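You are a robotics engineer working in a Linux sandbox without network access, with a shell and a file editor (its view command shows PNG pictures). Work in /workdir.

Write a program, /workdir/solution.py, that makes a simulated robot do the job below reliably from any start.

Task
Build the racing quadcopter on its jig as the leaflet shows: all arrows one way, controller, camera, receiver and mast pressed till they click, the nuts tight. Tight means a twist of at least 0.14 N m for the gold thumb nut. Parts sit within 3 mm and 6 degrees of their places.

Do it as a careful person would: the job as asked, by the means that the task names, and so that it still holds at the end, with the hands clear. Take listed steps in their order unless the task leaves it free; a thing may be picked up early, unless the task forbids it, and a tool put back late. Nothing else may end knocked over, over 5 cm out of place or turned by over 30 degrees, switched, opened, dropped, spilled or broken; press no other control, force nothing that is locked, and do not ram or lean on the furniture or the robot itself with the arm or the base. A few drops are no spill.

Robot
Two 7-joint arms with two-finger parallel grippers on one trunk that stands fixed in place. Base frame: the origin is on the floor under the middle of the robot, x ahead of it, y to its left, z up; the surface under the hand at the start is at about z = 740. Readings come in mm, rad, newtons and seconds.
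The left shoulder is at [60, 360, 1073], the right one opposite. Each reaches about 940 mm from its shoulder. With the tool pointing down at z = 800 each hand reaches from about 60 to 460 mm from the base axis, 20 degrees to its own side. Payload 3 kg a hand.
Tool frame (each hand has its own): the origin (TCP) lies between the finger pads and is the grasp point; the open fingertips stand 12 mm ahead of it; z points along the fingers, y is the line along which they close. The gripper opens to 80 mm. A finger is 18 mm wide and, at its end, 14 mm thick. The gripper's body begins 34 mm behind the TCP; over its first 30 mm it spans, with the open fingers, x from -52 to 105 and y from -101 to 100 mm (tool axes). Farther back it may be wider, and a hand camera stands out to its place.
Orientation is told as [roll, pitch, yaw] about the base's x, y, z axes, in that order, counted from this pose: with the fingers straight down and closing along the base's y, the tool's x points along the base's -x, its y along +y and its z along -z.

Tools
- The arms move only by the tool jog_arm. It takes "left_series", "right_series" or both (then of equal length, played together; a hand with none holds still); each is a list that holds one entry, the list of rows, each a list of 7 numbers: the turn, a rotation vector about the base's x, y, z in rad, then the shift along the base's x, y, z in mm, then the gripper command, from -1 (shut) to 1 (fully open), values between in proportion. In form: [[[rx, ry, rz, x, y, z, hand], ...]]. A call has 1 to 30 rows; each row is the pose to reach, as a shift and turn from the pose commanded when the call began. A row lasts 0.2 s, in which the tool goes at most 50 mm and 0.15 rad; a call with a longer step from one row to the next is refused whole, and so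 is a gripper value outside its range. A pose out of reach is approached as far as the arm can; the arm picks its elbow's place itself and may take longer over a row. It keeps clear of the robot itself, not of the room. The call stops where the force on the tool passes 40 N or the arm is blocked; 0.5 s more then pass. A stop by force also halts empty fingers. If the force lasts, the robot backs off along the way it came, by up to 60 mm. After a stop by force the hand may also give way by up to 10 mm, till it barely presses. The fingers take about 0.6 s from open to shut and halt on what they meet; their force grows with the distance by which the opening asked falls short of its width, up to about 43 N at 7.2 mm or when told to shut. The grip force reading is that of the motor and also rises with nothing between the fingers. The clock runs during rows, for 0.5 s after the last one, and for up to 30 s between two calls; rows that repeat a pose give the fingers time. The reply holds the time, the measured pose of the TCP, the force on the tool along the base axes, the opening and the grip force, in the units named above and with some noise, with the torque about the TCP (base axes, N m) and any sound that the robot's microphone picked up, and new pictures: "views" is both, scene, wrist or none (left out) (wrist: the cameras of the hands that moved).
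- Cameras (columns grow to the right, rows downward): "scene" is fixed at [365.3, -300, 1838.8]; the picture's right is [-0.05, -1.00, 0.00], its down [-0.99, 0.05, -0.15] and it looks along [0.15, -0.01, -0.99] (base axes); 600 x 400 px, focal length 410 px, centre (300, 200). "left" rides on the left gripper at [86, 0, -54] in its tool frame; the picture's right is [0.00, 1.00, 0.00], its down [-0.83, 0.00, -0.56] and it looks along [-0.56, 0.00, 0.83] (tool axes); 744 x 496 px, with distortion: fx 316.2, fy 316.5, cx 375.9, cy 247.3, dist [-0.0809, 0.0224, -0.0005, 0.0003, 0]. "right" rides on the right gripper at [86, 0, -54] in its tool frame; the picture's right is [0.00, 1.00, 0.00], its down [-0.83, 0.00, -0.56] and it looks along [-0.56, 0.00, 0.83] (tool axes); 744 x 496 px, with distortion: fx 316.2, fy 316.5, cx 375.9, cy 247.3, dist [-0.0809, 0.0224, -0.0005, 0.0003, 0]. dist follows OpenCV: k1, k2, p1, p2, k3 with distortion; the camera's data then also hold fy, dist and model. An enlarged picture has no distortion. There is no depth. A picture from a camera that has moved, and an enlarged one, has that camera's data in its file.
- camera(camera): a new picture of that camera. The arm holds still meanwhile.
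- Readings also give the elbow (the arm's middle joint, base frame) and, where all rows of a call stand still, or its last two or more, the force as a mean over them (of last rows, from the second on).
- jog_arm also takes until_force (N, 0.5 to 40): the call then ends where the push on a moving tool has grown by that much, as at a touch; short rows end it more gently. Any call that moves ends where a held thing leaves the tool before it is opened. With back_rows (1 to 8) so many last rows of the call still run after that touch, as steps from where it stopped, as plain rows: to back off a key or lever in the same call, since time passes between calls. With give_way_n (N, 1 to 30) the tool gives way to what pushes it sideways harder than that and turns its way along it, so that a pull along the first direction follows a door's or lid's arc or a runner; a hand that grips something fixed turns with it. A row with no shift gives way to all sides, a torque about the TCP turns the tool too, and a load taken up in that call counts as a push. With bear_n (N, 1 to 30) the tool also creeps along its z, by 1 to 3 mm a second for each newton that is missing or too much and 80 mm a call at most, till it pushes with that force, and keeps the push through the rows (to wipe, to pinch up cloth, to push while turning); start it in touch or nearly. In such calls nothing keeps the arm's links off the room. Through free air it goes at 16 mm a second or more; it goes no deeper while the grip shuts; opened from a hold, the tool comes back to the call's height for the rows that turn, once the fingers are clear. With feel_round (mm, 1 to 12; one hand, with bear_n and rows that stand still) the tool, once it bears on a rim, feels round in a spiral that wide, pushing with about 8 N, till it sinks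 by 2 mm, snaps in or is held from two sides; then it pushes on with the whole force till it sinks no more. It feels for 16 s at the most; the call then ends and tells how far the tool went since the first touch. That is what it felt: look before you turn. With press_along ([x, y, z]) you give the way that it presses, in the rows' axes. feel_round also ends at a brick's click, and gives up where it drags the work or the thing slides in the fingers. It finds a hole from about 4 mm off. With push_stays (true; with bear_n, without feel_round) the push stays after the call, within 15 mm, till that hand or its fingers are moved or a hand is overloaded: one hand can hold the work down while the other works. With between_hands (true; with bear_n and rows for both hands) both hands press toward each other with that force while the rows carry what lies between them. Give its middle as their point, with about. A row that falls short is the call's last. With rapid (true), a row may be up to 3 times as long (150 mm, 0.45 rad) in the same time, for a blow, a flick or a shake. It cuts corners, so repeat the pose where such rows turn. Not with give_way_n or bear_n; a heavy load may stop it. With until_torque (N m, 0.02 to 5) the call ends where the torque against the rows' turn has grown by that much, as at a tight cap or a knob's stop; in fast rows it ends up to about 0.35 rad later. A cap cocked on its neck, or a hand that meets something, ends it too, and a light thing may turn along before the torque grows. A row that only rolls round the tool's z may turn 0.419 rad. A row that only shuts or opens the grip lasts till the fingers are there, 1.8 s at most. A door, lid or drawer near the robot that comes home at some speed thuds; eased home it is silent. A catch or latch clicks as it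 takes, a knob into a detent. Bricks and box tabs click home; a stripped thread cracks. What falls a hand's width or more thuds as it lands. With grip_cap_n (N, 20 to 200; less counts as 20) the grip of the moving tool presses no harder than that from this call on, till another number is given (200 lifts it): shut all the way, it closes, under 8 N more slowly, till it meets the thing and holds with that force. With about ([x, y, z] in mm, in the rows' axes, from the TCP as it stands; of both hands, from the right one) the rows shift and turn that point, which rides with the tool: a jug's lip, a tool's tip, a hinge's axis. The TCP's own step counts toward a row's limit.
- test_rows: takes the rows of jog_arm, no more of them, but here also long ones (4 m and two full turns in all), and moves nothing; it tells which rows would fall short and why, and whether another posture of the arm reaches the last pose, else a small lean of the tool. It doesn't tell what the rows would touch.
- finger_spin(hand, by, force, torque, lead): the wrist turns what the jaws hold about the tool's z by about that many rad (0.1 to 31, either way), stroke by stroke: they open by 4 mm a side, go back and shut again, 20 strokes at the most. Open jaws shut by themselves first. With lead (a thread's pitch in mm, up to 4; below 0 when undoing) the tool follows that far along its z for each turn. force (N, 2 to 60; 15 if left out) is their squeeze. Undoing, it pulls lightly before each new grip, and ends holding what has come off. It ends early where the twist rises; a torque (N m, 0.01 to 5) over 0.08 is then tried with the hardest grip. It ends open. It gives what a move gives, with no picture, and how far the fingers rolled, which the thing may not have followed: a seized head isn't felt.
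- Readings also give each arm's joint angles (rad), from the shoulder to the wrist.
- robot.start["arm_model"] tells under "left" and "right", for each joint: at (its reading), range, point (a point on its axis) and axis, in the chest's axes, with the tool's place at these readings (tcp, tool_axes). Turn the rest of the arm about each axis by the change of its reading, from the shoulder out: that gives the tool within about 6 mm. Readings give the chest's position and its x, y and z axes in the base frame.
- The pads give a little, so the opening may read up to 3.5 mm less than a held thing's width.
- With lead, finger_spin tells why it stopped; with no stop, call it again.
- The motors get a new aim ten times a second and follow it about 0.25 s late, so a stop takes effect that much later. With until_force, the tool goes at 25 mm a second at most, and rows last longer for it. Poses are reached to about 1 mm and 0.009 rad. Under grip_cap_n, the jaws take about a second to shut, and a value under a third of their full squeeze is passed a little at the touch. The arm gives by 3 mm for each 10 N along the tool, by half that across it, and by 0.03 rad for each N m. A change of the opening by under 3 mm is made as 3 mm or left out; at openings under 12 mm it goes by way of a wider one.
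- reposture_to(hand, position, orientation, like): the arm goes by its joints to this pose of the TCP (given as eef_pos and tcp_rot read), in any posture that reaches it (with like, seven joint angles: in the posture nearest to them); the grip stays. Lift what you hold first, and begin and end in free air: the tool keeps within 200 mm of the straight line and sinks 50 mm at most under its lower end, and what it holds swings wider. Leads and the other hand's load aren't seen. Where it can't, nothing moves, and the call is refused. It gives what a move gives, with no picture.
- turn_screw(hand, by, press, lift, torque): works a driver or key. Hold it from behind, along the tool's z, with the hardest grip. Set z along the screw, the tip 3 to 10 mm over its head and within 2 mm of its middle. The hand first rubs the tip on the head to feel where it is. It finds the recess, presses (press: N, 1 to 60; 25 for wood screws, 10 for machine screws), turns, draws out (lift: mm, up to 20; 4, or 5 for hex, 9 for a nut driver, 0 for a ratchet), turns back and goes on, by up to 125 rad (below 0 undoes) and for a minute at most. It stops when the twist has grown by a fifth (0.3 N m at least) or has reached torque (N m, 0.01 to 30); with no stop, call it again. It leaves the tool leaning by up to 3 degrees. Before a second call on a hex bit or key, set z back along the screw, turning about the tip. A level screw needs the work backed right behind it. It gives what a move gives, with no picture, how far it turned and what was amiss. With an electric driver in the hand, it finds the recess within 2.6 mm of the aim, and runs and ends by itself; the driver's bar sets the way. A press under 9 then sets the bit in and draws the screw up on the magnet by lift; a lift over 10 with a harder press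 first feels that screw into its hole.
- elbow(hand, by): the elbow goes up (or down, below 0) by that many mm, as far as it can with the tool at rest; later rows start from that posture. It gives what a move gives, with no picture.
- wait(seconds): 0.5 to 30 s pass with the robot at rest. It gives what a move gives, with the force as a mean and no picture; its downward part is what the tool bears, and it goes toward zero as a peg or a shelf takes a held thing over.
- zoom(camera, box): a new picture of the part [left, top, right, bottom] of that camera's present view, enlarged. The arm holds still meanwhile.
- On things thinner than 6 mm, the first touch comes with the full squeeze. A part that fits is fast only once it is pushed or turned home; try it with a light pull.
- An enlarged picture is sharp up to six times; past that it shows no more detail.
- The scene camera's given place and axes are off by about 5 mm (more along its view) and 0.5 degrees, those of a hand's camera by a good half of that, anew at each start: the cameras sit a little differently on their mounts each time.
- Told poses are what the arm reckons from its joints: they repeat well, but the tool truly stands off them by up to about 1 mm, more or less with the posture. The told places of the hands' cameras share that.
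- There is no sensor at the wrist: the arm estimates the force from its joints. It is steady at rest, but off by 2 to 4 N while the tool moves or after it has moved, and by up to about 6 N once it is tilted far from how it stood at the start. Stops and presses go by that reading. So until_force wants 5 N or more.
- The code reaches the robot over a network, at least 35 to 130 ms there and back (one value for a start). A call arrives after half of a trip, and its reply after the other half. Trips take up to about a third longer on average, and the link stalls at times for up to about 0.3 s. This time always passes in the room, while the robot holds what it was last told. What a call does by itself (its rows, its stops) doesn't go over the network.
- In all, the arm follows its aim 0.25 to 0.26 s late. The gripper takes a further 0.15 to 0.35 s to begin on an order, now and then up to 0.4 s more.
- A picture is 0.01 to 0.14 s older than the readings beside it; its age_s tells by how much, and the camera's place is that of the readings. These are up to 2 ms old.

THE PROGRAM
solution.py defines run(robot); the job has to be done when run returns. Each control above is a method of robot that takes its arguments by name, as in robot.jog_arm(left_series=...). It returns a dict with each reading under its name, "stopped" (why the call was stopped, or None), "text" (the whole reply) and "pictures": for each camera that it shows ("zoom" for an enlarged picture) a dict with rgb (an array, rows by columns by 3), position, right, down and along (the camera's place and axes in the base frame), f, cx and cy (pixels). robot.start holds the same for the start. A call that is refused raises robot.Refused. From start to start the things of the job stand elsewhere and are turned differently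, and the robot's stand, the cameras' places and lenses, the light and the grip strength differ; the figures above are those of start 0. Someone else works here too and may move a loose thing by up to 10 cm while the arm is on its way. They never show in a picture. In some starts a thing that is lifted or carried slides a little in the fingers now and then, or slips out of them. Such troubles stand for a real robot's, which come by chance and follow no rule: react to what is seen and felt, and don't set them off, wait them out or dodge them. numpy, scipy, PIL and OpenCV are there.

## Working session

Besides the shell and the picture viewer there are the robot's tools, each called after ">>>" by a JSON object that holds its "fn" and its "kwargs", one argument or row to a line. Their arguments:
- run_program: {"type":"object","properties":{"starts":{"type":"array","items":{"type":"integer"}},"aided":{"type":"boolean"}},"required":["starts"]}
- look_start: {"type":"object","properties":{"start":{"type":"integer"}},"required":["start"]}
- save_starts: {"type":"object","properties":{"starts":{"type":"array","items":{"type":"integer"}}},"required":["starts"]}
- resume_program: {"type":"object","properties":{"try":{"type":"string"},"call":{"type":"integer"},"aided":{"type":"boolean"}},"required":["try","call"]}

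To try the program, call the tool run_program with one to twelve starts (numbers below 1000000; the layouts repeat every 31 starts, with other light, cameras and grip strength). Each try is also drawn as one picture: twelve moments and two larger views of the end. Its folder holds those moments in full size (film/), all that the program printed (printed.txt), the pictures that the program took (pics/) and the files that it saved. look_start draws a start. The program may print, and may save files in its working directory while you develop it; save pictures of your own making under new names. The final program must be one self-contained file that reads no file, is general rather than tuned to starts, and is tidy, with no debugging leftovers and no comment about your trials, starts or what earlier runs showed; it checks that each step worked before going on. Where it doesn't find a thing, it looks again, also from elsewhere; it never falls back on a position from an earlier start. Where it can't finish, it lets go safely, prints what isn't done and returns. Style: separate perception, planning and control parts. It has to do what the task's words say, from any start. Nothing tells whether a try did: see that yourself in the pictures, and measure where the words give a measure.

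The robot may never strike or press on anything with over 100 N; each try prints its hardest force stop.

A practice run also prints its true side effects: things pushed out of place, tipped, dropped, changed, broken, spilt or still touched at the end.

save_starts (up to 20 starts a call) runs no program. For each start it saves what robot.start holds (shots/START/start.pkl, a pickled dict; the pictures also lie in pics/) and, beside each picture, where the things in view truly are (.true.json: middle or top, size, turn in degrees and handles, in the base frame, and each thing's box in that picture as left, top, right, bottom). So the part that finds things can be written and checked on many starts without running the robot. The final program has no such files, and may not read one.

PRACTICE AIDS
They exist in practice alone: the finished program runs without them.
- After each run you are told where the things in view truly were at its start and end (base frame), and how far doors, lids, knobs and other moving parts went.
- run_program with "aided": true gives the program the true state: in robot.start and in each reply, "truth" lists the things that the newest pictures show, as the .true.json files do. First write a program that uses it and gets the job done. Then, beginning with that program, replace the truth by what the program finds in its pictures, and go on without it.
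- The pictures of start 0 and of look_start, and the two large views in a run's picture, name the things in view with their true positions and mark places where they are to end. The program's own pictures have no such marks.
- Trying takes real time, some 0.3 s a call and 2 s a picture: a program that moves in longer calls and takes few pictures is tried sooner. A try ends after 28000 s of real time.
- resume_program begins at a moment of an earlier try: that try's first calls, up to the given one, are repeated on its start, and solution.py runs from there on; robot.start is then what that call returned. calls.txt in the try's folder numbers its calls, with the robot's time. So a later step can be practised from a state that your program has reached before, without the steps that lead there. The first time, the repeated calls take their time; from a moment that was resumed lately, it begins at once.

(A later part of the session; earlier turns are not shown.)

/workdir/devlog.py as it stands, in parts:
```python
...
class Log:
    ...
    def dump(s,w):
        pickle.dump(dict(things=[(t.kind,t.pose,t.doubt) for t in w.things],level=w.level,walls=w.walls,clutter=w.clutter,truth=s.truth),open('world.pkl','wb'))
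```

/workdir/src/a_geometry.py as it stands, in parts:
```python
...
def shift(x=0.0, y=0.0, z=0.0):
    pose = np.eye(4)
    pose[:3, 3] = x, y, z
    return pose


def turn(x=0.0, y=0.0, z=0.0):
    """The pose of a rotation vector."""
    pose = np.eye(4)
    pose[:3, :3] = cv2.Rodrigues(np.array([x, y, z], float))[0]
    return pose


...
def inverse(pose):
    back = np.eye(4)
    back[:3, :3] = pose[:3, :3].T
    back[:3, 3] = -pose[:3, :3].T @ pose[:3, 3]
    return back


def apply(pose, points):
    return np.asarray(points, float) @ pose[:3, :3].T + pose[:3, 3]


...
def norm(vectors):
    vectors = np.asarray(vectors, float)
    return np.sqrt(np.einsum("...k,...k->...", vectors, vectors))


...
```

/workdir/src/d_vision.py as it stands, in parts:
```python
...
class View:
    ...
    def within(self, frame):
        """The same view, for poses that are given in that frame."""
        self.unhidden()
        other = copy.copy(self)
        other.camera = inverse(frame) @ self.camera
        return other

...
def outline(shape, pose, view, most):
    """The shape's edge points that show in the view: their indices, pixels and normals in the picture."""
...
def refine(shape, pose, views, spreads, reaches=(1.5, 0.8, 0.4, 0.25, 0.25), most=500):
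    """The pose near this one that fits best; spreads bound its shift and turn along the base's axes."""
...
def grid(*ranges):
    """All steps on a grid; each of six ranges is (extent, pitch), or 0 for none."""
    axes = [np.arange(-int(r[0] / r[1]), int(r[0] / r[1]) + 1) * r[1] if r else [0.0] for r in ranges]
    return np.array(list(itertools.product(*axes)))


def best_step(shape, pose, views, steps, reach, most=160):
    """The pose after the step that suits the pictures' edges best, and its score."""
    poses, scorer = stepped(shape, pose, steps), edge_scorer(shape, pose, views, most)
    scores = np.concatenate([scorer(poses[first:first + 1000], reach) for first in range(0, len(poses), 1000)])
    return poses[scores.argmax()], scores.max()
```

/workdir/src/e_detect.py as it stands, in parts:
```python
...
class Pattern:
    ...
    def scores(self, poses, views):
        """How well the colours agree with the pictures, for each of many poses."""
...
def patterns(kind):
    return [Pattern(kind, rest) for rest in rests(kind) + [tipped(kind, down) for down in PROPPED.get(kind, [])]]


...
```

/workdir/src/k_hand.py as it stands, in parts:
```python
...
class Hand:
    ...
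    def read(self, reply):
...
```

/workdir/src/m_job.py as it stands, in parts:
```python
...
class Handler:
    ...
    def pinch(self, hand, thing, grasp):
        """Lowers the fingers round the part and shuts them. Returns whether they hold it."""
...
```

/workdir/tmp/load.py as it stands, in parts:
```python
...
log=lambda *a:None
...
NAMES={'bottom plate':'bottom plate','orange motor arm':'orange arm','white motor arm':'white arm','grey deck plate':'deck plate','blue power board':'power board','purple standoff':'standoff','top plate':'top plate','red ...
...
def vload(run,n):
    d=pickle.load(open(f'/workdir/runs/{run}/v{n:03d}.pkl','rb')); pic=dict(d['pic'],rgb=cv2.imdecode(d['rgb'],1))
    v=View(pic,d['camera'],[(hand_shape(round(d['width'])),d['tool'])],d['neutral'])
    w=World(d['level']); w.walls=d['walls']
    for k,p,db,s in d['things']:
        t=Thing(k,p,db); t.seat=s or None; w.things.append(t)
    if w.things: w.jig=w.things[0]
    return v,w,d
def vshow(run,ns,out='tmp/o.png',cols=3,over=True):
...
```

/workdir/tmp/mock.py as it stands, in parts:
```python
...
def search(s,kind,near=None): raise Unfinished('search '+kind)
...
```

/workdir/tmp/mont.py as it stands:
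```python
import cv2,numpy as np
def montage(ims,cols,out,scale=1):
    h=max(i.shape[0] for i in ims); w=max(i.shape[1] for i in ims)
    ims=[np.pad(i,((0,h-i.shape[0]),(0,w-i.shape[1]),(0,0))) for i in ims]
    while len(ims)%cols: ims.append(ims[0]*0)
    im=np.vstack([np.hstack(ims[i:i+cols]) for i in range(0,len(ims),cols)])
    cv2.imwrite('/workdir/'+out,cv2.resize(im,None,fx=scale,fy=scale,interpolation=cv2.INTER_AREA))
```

View /workdir/runs/038_start237/film.png

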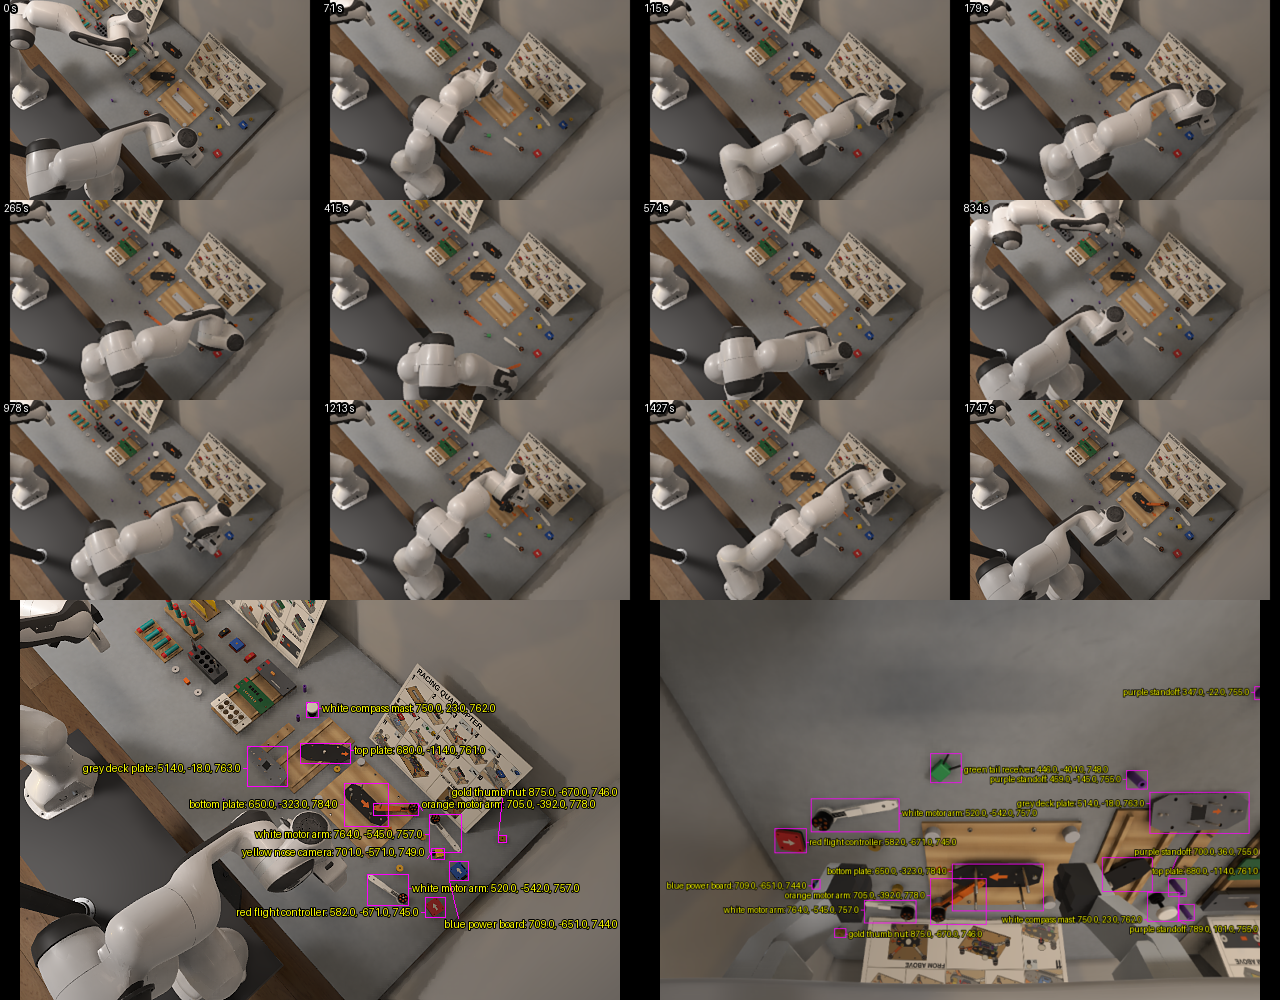

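```bash
cd /workdir && export OMP_NUM_THREADS=1 && grep -n -B1 -E "inspect orange|held orange|dropped orange" runs/038_start237/log.txt | grep -v "^--" | cut -c1-150 | head -44; python3 - <<'E'
exec(open('/workdir/tmp/load.py').read())
import re
L=open('runs/038_start237/log.txt').read().split('\n')
ns=[int(L[i-1].split()[1]) for i,l in enumerate(L) if 'held orange' in l and L[i-1].startswith('   view')]
print(ns)
vshow('038_start237',[ns[4]-1,ns[4],ns[5],ns[6],ns[8],ns[9]])
E
```

```text
56-  96.0   close orange arm 0.85 0.86 0.3
57:  96.0 inspect orange arm 0.86 [ 0.27 -0.16  0.14 -0.    0.01 -0.03]
60-   view 17
61: 104.7   held orange arm 0.87 [ 0.04 -0.07  0.05 -0.06  0.12 -0.04] 0.87 [ 0.03 -0.08  0.07 -0.07  0.23 -0.04]
62-   view 18
63: 112.1   held orange arm 0.92 [-0.06 -0.02  0.05  0.1  -0.02  0.12] 0.92 [-0.07 -0.03  0.06  0.17 -0.01  0.21]
65-   view 19
66: 127.8   held orange arm 0.49 [-0.82 -1.16  0.04  0.65 -0.55 -0.16] 0.88 [-6.21 -2.08  2.99  0.54 -4.4  -1.65]
67-   view 20
68: 130.2   held orange arm 0.89 [-0.05  0.01 -0.   -0.01 -0.05 -0.04] 0.89 [-0.05  0.01 -0.01 -0.03 -0.04 -0.06]
85- 161.8   close orange arm 0.84 0.83 0.3
86: 161.8 inspect orange arm 0.83 [0.91 0.09 0.01 0.04 0.08 0.02]
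89-   view 26
90: 171.9   held orange arm 0.55 [-0.46  0.11  0.21 -0.04 -0.03 -0.23] 0.79 [-11.17  51.43  10.55 -18.15   1.25 -26.32]
91-   view 27
92: 180.6   held orange arm 0.45 [ 0.58 -0.01  0.02  0.09  0.24 -0.16] 0.49 [  2.42 -20.18  -3.8    7.13  -0.48   9.75]
94-   view 28
95: 198.2   held orange arm 0.41 [ 0.46 -0.02  0.11  0.14  0.29 -0.17] 0.63 [ 5.37  3.47  3.09 -1.57  3.39 -1.14]
96-   view 29
97: 199.6   held orange arm 0.58 [-0.03 -0.01  0.    0.03 -0.   -0.02] 0.6 [-0.55 -0.06 -0.39  0.14 -0.35 -0.14]
109- 233.3   close orange arm 0.27 0.29 1.5
110: 233.3 inspect orange arm 0.23 [ 0.41 -5.41  0.    0.   -0.   -3.85]
122- 251.3   close orange arm 0.84 0.84 0.2
123: 251.3 inspect orange arm 0.84 [0.25 0.18 0.2  0.04 0.06 0.11]
126-   view 38
127: 259.3   held orange arm 0.52 [-0.56  0.39  0.34 -0.19  0.07 -0.33] 0.74 [-10.61  54.77  10.12 -19.38   1.33 -27.88]
128-   view 39
129: 269.0   held orange arm 0.74 [-0.11  0.01  0.06 -0.02 -0.01  0.04] 0.76 [-0.8  -6.7   0.77  2.29  0.07  3.29]
132-   view 40
133: 286.5   held orange arm 0.74 [-0.07  0.02  0.03 -0.06 -0.02  0.02] 0.75 [-0.45  3.34  0.45 -1.2   0.03 -1.51]
145- 316.2   close orange arm 0.34 0.32 0.5
146: 316.2 inspect orange arm 0.25 [-0.17 -0.9  -0.    0.   -0.   -1.21]
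158- 333.0   close orange arm 0.85 0.83 0.3
159: 333.0 inspect orange arm 0.83 [ 0.11  0.04  0.19  0.04  0.1  -0.04]
162-   view 49
163: 342.0   held orange arm 0.62 [ 0.47  0.42  0.39 -0.22  0.39 -0.07] 0.71 [-10.67  58.16  10.   -20.47   1.34 -29.55]
164-   view 50
165: 351.7   held orange arm 0.57 [ 0.63  0.    0.27 -0.02  0.58  0.09] 0.63 [ 0.7  -6.73 -1.39  2.29 -0.08  3.45]
167-   view 51
168: 369.1   held orange arm 0.59 [ 0.63  0.01  0.13 -0.11  0.28  0.17] 0.58 [ 1.69 -3.29  1.71  1.06  1.29  1.72]
180- 399.6   close orange arm 0.31 0.31 1.3
181: 399.6 inspect orange arm 0.24 [-1.09 -9.41  0.    0.   -0.   -4.85]
193- 415.4   close orange arm 0.85 0.84 0.2
194: 415.4 inspect orange arm 0.84 [ 0.02 -0.04 -0.13  0.03  0.08  0.13]
[17, 18, 19, 20, 26, 27, 28, 29, 38, 39, 40, 49, 50, 51, 60, 61, 62, 71, 72, 73, 82, 87, 88, 89, 98, 99, 100, 101, 110, 182, 227, 228, 230, 231, 233, 234]
```

View /workdir/tmp/o.png

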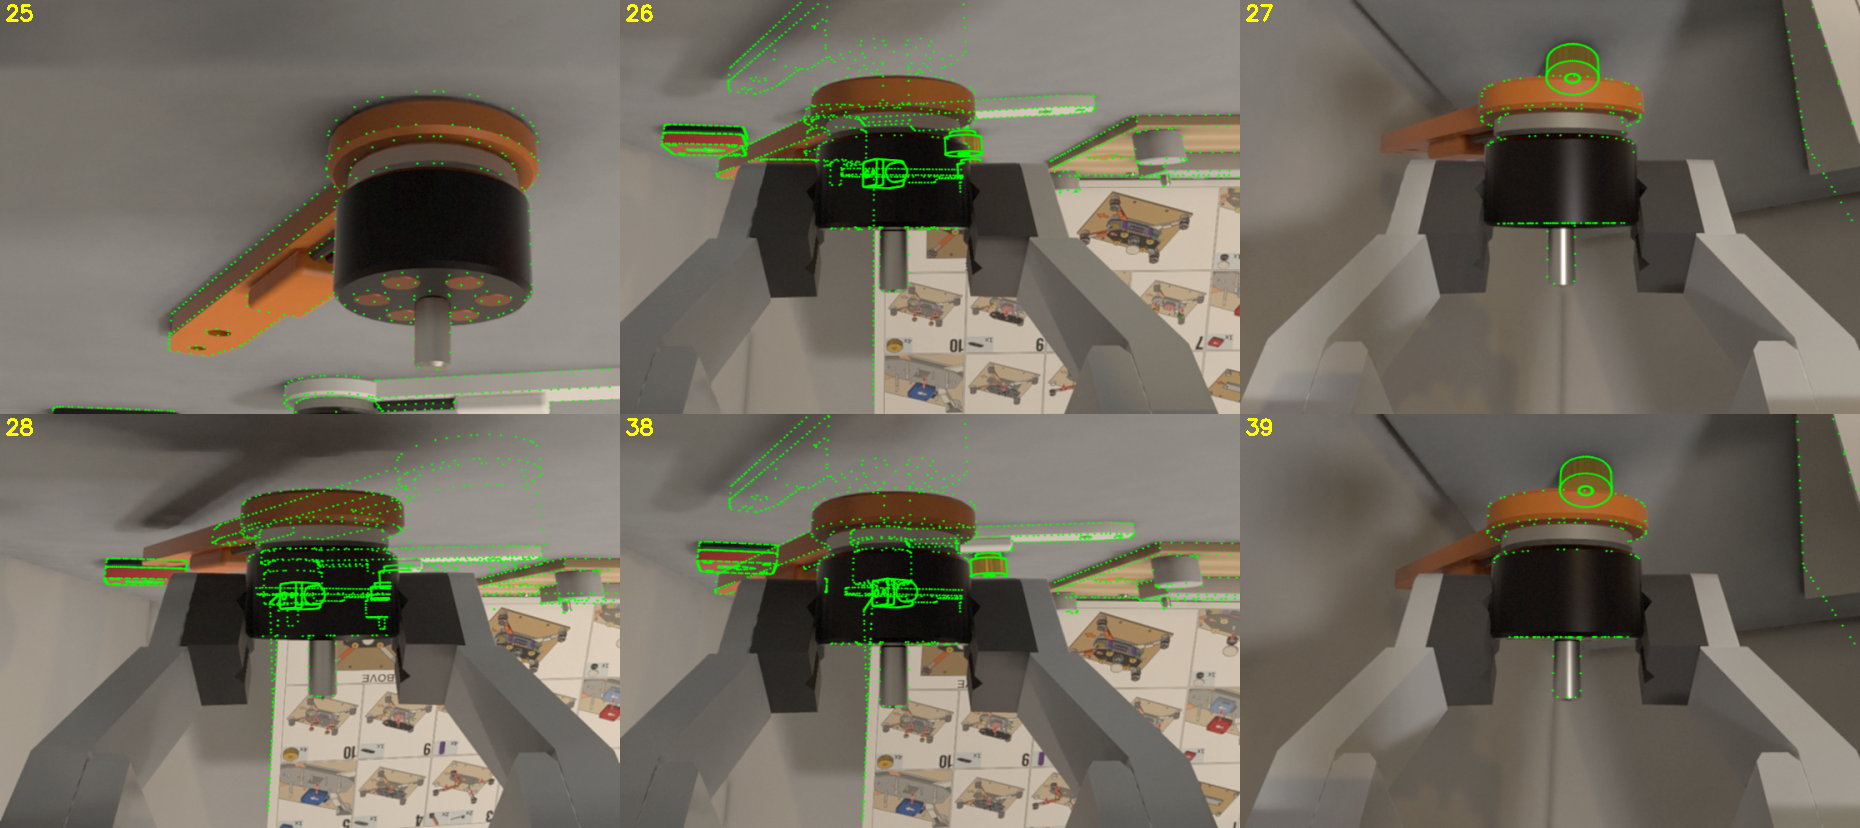

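```bash
cd /workdir && export OMP_NUM_THREADS=1 && cat > tmp/h1.py <<'E'
"""collect in-hand views with a round pinch on a non-round part"""
exec(open('/workdir/tmp/load.py').read())
import re
out=[]
for f in sorted(glob.glob('runs/0[23]*/log.txt')):
    run=f.split('/')[1]
    if int(run[:3])<24: continue
    L=open(f).read().split('\n'); pin=None
    for i,l in enumerate(L):
        m=re.search(r' take (.*?) (right|left) \w+ \[(.*?)\]',l)
        if m: pin=(m[1],tuple(np.array(m[3].split(),float)))
        m=re.search(r'   held (.*?) (0\.\d+) \[',l)
        if m and L[i-1].startswith('   view') and pin and pin[0]==m[1] and m[1] not in ROUND:
            ps=[p for p in PINCHES[m[1]] if p.axis is None and norm(np.array(p.point)-pin[1])<1]
            n=int(L[i-1].split()[1])
            if ps and os.path.exists(f'runs/{run}/v{n:03d}.pkl'): out.append((run,n,m[1],PINCHES[m[1]].index(ps[0]),l))
pickle.dump(out,open('tmp/spin.pkl','wb')); print(len(out),Counter(o[2] for o in out))
k=0
for run,n,kind,p,l in out:
    d=pickle.load(open(f'runs/{run}/v{n:03d}.pkl','rb')); k+=any(isinstance(t,dict) and NAMES.get(t['name'])==kind and norm(t['centre']-d['tool'][:3,3])<90 for t in d['truth'] or [])
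print(k)
E
python3 tmp/h1.py
```

```text
543 Counter({'orange arm': 311, 'white arm': 178, 'bottom plate': 40, 'top plate': 14})
543
```

```bash
cd /workdir && export OMP_NUM_THREADS=1 && cat > tmp/h2.py <<'E'
exec(open('/workdir/tmp/load.py').read())
import re
res=[]; t0=time.time()
for i,(run,n,kind,p,l) in enumerate(pickle.load(open('tmp/spin.pkl','rb'))):
    s=[float(x) for x in re.findall(r'(\d\.\d+) \[',l)]
    if not(s[0]<0.72 or (len(s)>1 and s[1]>s[0]+.04) or i%8==0): continue
    v,w,d=vload(run,n); tool=d['tool']; hold=d['load'][1]; shape=SHAPES[kind]; pinch=PINCHES[kind][p]
    c=min((t['centre'] for t in d['truth'] if NAMES.get(t['name'])==kind),key=lambda c:norm(c-apply(tool@hold,shape.middle)))
    view=v.within(tool)
    def info(fit): 
        return dict(pose=fit.pose,score=fit.score,n=len(outline(shape,fit.pose,view,500)[0]),err=norm(apply(tool@fit.pose,shape.middle)-c),col=patterns(kind)[0].scores((tool@fit.pose)[None],[v])[0])
    thin = 0.03 if "plate" in kind else 0.006
    best=info(refine(shape,hold,[view],[1.0,0.3,0.25,thin,0.012,0.008],(1.5,0.8,0.4,0.25,0.2)))
    slides = grid((12, 1), 0, (8, 1), 0, (0.36, max(0.03, 1 / shape.radius)), 0)
    roughs=[best_step(shape,hold,[view],slides,0.5)]
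    pin_at, slides = shift(*pinch.point), grid((3, 1.5), (1.5, 1.5), (4.5, 1.5), 0, (0.15, 0.03), 0)
    roughs += [best_step(shape, hold @ pin_at @ turn(z=spin) @ inverse(pin_at), [view], slides, 0.5) for spin in np.arange(-36, 37, 2) * DEG]
    R=[dict(rs=r[1],rn=len(outline(shape,r[0],view,160)[0]),rerr=norm(apply(tool@r[0],shape.middle)-c)) for r in roughs]
    want={0}|{int(np.argmax([(r['rs']-b)*r['rn'] for r in R])) for b in (0,.15,.3,.45)}|{int(np.argmax([r['rs'] for r in R]))}
    for k in want: R[k].update(info(refine(shape,roughs[k][0],[view],[2,0.5,2,0.03,0.06,0.02],(1.5,1,0.6,0.4,0.25,0.2))))
    res.append((run,n,kind,best,R))
pickle.dump(res,open('tmp/spin2.pkl','wb')); print(len(res),time.time()-t0)
E
python3 tmp/h2.py; cat > tmp/h3.py <<'E'
import pickle,numpy as np
res=pickle.load(open('/workdir/tmp/spin2.pkl','rb'))
def old(b,R):
    s=R[int(np.argmax([r['rs'] for r in R]))]; return s if s['score']>b['score']+.07 else b
def nospin(b,R): return R[0] if R[0]['score']>b['score']+.07 else b
def summed(base,base2,m):
    def f(b,R):
        s=R[int(np.argmax([(r['rs']-base)*r['rn'] for r in R]))]
        return s if (s['score']-base2)*s['n']>(b['score']+m-base2)*b['n'] else b
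    return f
rules=dict(keep=lambda b,R:b,old=old,nospin=nospin,**{f's{a},{c}':summed(a,c,.07) for a in (0,.15,.3,.45) for c in (0,.2,.35)})
for k,f in rules.items():
    e=np.array([f(b,R)['err'] for _,_,_,b,R in res]); print(k,[(e>t).sum() for t in (3,5,10,20)])
for run,n,kind,b,R in res:
    o=old(b,R); s=rules['s0.15,0.2'](b,R)
    if max(b['err'],o['err'],s['err'])>6: print(run[:3],run[9:],n,kind[:6],*[f"| {x['err']:.0f} s{x['score']:.2f} n{x['n']} c{x['col']:.2f}" for x in (b,R[0],o,s)],f"min {min(r['rerr'] for r in R):.0f}")
E
python3 tmp/h3.py
```

```text
212 69.6788763999939
keep [np.int64(47), np.int64(31), np.int64(18), np.int64(13)]
old [np.int64(55), np.int64(45), np.int64(32), np.int64(26)]
nospin [np.int64(55), np.int64(38), np.int64(21), np.int64(14)]
s0,0 [np.int64(59), np.int64(39), np.int64(30), np.int64(27)]
s0,0.2 [np.int64(44), np.int64(26), np.int64(15), np.int64(12)]
s0,0.35 [np.int64(37), np.int64(20), np.int64(8), np.int64(5)]
s0.15,0 [np.int64(55), np.int64(37), np.int64(26), np.int64(22)]
s0.15,0.2 [np.int64(43), np.int64(25), np.int64(14), np.int64(11)]
s0.15,0.35 [np.int64(37), np.int64(19), np.int64(7), np.int64(4)]
s0.3,0 [np.int64(51), np.int64(29), np.int64(18), np.int64(11)]
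s0.3,0.2 [np.int64(45), np.int64(23), np.int64(11), np.int64(6)]
s0.3,0.35 [np.int64(40), np.int64(20), np.int64(7), np.int64(3)]
s0.45,0 [np.int64(46), np.int64(25), np.int64(10), np.int64(4)]
s0.45,0.2 [np.int64(44), np.int64(23), np.int64(8), np.int64(3)]
s0.45,0.35 [np.int64(41), np.int64(22), np.int64(7), np.int64(2)]
027 118 35 bottom | 8 s0.23 n384 c0.60 | 16 s0.34 n412 c0.75 | 5 s0.65 n382 c0.83 | 5 s0.65 n382 c0.83 min 2
028 104 39 orange | 3 s0.68 n154 c0.38 | 3 s0.72 n154 c0.37 | 3 s0.68 n154 c0.38 | 31 s0.52 n278 c0.35 min 3
028 130 23 orange | 2 s0.52 n180 c0.33 | 2 s0.69 n179 c0.33 | 7 s0.64 n158 c0.30 | 2 s0.52 n180 c0.33 min 2
028 130 24 orange | 7 s0.58 n159 c0.34 | 11 s0.55 n163 c0.35 | 7 s0.58 n159 c0.34 | 7 s0.58 n159 c0.34 min 6
028 130 25 orange | 7 s0.60 n158 c0.31 | 12 s0.56 n163 c0.32 | 7 s0.60 n158 c0.31 | 7 s0.60 n158 c0.31 min 2
028 131 21 white  | 3 s0.50 n178 c0.32 | 7 s0.67 n182 c0.33 | 2 s0.58 n177 c0.31 | 26 s0.52 n238 c0.38 min 4
029 155 12 bottom | 10 s0.27 n447 c0.49 | 15 s0.37 n450 c0.39 | 1 s0.83 n424 c0.80 | 1 s0.83 n424 c0.80 min 1
029 163 34 bottom | 20 s0.20 n444 c0.44 | 8 s0.31 n377 c0.39 | 0 s0.82 n404 c0.84 | 0 s0.82 n404 c0.84 min 2
030 154 34 bottom | 9 s0.28 n462 c0.66 | 12 s0.30 n455 c0.65 | 3 s0.60 n468 c0.93 | 3 s0.60 n468 c0.93 min 5
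030 164 40 orange | 1 s0.68 n254 c0.68 | 4 s0.66 n260 c0.66 | 30 s0.76 n188 c0.36 | 1 s0.68 n254 c0.68 min 2
030 164 42 orange | 29 s0.73 n188 c0.35 | 29 s0.64 n177 c0.33 | 29 s0.73 n188 c0.35 | 0 s0.73 n255 c0.62 min 1
030 164 51 orange | 1 s0.63 n191 c0.32 | 4 s0.77 n200 c0.37 | 22 s0.80 n184 c0.36 | 1 s0.63 n191 c0.32 min 3
030 164 62 orange | 1 s0.63 n179 c0.33 | 3 s0.71 n158 c0.35 | 1 s0.63 n179 c0.33 | 25 s0.57 n244 c0.42 min 2
030 164 64 orange | 3 s0.68 n142 c0.35 | 3 s0.68 n139 c0.35 | 3 s0.68 n142 c0.35 | 32 s0.51 n290 c0.34 min 2
030 166 44 white  | 1 s0.42 n247 c0.60 | 1 s0.68 n254 c0.70 | 22 s0.70 n133 c0.35 | 1 s0.42 n247 c0.60 min 1
030 166 45 white  | 24 s0.63 n130 c0.36 | 24 s0.73 n132 c0.36 | 29 s0.73 n157 c0.36 | 2 s0.76 n287 c0.79 min 3
030 166 46 white  | 29 s0.68 n157 c0.36 | 29 s0.72 n156 c0.36 | 29 s0.68 n157 c0.36 | 3 s0.63 n282 c0.73 min 1
030 174 30 bottom | 6 s0.14 n386 c0.60 | 3 s0.19 n397 c0.76 | 5 s0.62 n387 c0.84 | 5 s0.62 n388 c0.84 min 3
030 175 23 orange | 6 s0.37 n346 c0.74 | 11 s0.54 n330 c0.88 | 1 s0.93 n354 c0.95 | 1 s0.93 n354 c0.95 min 1
033 189 23 white  | 1 s0.57 n178 c0.30 | 8 s0.60 n180 c0.34 | 1 s0.57 n178 c0.30 | 30 s0.51 n296 c0.62 min 2
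033 194 30 bottom | 26 s0.14 n423 c0.45 | 19 s0.21 n353 c0.43 | 2 s0.82 n409 c0.77 | 2 s0.82 n409 c0.77 min 2
033 195 37 orange | 2 s0.61 n268 c0.69 | 3 s0.68 n269 c0.69 | 32 s0.71 n171 c0.36 | 2 s0.61 n268 c0.69 min 2
033 195 38 orange | 32 s0.73 n170 c0.40 | 32 s0.73 n171 c0.41 | 32 s0.73 n170 c0.40 | 4 s0.63 n246 c0.61 min 2
033 195 39 orange | 32 s0.71 n170 c0.34 | 32 s0.73 n170 c0.35 | 32 s0.71 n170 c0.34 | 4 s0.73 n268 c0.63 min 2
036 223 19 orange | 3 s0.57 n159 c0.34 | 3 s0.66 n165 c0.34 | 3 s0.57 n159 c0.34 | 28 s0.44 n291 c0.30 min 3
036 223 34 orange | 3 s0.54 n178 c0.34 | 2 s0.66 n177 c0.33 | 3 s0.54 n178 c0.34 | 27 s0.56 n231 c0.32 min 3
036 223 114 white  | 8 s0.29 n302 c0.69 | 20 s0.37 n317 c0.75 | 11 s0.37 n308 c0.72 | 11 s0.37 n308 c0.72 min 5
036 225 27 bottom | 19 s0.17 n421 c0.39 | 11 s0.29 n380 c0.44 | 0 s0.83 n410 c0.85 | 0 s0.83 n410 c0.85 min 1
036 226 38 orange | 2 s0.52 n269 c0.64 | 4 s0.63 n273 c0.62 | 31 s0.71 n190 c0.35 | 2 s0.52 n269 c0.64 min 2
036 226 49 orange | 2 s0.52 n196 c0.32 | 6 s0.62 n205 c0.34 | 19 s0.66 n177 c0.36 | 2 s0.52 n196 c0.32 min 4
036 226 50 orange | 19 s0.70 n172 c0.36 | 19 s0.70 n172 c0.36 | 19 s0.70 n172 c0.36 | 6 s0.71 n215 c0.39 min 4
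036 226 51 orange | 19 s0.70 n172 c0.33 | 19 s0.70 n172 c0.33 | 19 s0.70 n172 c0.33 | 12 s0.56 n281 c0.35 min 4
036 226 60 orange | 4 s0.47 n181 c0.31 | 6 s0.73 n191 c0.36 | 7 s0.74 n192 c0.36 | 4 s0.47 n181 c0.31 min 5
038 234 13 orange | 3 s0.57 n179 c0.34 | 3 s0.78 n194 c0.34 | 10 s0.79 n172 c0.36 | 31 s0.56 n292 c0.39 min 2
038 234 14 orange | 9 s0.64 n133 c0.37 | 9 s0.62 n131 c0.35 | 9 s0.64 n133 c0.37 | 38 s0.46 n315 c0.36 min 1
038 234 15 orange | 8 s0.67 n131 c0.36 | 8 s0.62 n151 c0.35 | 8 s0.67 n131 c0.36 | 8 s0.67 n131 c0.36 min 4
038 234 22 white  | 2 s0.49 n162 c0.33 | 2 s0.66 n174 c0.31 | 20 s0.62 n164 c0.32 | 32 s0.43 n274 c0.27 min 2
038 234 23 white  | 20 s0.63 n164 c0.31 | 21 s0.62 n164 c0.34 | 20 s0.63 n164 c0.31 | 20 s0.63 n164 c0.31 min 1
038 237 26 orange | 1 s0.55 n256 c0.68 | 3 s0.72 n254 c0.68 | 28 s0.79 n186 c0.36 | 3 s0.72 n254 c0.68 min 2
038 237 27 orange | 31 s0.45 n159 c0.36 | 30 s0.44 n150 c0.36 | 31 s0.45 n159 c0.36 | 2 s0.63 n269 c0.65 min 1
038 237 28 orange | 30 s0.41 n153 c0.35 | 30 s0.64 n149 c0.35 | 32 s0.63 n133 c0.35 | 1 s0.71 n266 c0.67 min 2
038 237 29 orange | 31 s0.58 n133 c0.35 | 31 s0.60 n131 c0.35 | 31 s0.58 n133 c0.35 | 1 s0.69 n266 c0.67 min 3
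038 237 38 orange | 1 s0.52 n255 c0.67 | 3 s0.70 n255 c0.65 | 30 s0.74 n170 c0.35 | 3 s0.70 n255 c0.66 min 2
038 237 49 orange | 1 s0.62 n259 c0.73 | 3 s0.73 n257 c0.68 | 32 s0.71 n169 c0.33 | 1 s0.62 n259 c0.73 min 2
038 237 50 orange | 34 s0.57 n130 c0.36 | 34 s0.62 n131 c0.36 | 34 s0.57 n130 c0.36 | 34 s0.57 n130 c0.36 min 2
038 237 51 orange | 33 s0.59 n131 c0.35 | 33 s0.63 n130 c0.36 | 33 s0.59 n131 c0.35 | 5 s0.57 n270 c0.61 min 3
038 237 60 orange | 1 s0.62 n261 c0.65 | 4 s0.68 n263 c0.63 | 30 s0.73 n183 c0.35 | 1 s0.62 n261 c0.65 min 2
038 237 71 orange | 1 s0.64 n257 c0.65 | 4 s0.61 n266 c0.67 | 32 s0.72 n172 c0.36 | 1 s0.64 n257 c0.65 min 2
038 237 72 orange | 34 s0.63 n131 c0.36 | 34 s0.66 n131 c0.36 | 34 s0.63 n131 c0.36 | 2 s0.66 n269 c0.66 min 2
038 237 73 orange | 33 s0.62 n131 c0.35 | 33 s0.62 n130 c0.35 | 33 s0.62 n131 c0.35 | 6 s0.55 n271 c0.58 min 5
038 237 82 orange | 1 s0.56 n250 c0.65 | 3 s0.66 n249 c0.66 | 28 s0.74 n187 c0.35 | 3 s0.66 n249 c0.66 min 2
038 237 87 orange | 1 s0.54 n249 c0.73 | 4 s0.63 n255 c0.65 | 31 s0.71 n170 c0.35 | 4 s0.63 n255 c0.65 min 2
038 237 99 orange | 0 s0.47 n250 c0.61 | 4 s0.69 n254 c0.64 | 17 s0.70 n189 c0.33 | 4 s0.69 n254 c0.64 min 2
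038 237 110 orange | 1 s0.56 n259 c0.69 | 3 s0.70 n260 c0.67 | 31 s0.72 n142 c0.35 | 3 s0.70 n260 c0.67 min 2
038 245 90 white  | 4 s0.39 n310 c0.38 | 3 s0.48 n292 c0.53 | 8 s0.56 n312 c0.48 | 8 s0.56 n312 c0.48 min 1
038 245 91 white  | 8 s0.57 n317 c0.79 | 10 s0.61 n318 c0.79 | 8 s0.57 n317 c0.79 | 8 s0.57 n317 c0.79 min 3
```

```bash
cd /workdir; ls; ls src; wc -l src/*; cat solution.py; cat tmp/h3.py
```

```text
__pycache__
bak
build.py
dev.py
devlog.py
pics
runs
shots
solution.py
src
start0
tmp
worlds
xlib.py
a_geometry.py
b_models.py
c_world.py
d_vision.py
e_detect.py
f_sense.py
g_arm.py
h_route.py
i_grasp.py
j_tactics.py
k_hand.py
l_rig.py
m_job.py
   280 src/a_geometry.py
   210 src/b_models.py
   162 src/c_world.py
   238 src/d_vision.py
   436 src/e_detect.py
   236 src/f_sense.py
    84 src/g_arm.py
   140 src/h_route.py
   264 src/i_grasp.py
   183 src/j_tactics.py
   136 src/k_hand.py
   254 src/l_rig.py
   369 src/m_job.py
  2992 total
exec(open('/workdir/dev.py').read())
import os
LIMIT=6
HIGH=int(os.getcwd().split('start')[-1])%3!=1
inject2([1,2,3,4,5])
import pickle,numpy as np
res=pickle.load(open('/workdir/tmp/spin2.pkl','rb'))
def old(b,R):
    s=R[int(np.argmax([r['rs'] for r in R]))]; return s if s['score']>b['score']+.07 else b
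def nospin(b,R): return R[0] if R[0]['score']>b['score']+.07 else b
def summed(base,base2,m):
    def f(b,R):
        s=R[int(np.argmax([(r['rs']-base)*r['rn'] for r in R]))]
        return s if (s['score']-base2)*s['n']>(b['score']+m-base2)*b['n'] else b
    return f
rules=dict(keep=lambda b,R:b,old=old,nospin=nospin,**{f's{a},{c}':summed(a,c,.07) for a in (0,.15,.3,.45) for c in (0,.2,.35)})
for k,f in rules.items():
    e=np.array([f(b,R)['err'] for _,_,_,b,R in res]); print(k,[(e>t).sum() for t in (3,5,10,20)])
for run,n,kind,b,R in res:
    o=old(b,R); s=rules['s0.15,0.2'](b,R)
    if max(b['err'],o['err'],s['err'])>6: print(run[:3],run[9:],n,kind[:6],*[f"| {x['err']:.0f} s{x['score']:.2f} n{x['n']} c{x['col']:.2f}" for x in (b,R[0],o,s)],f"min {min(r['rerr'] for r in R):.0f}")
```

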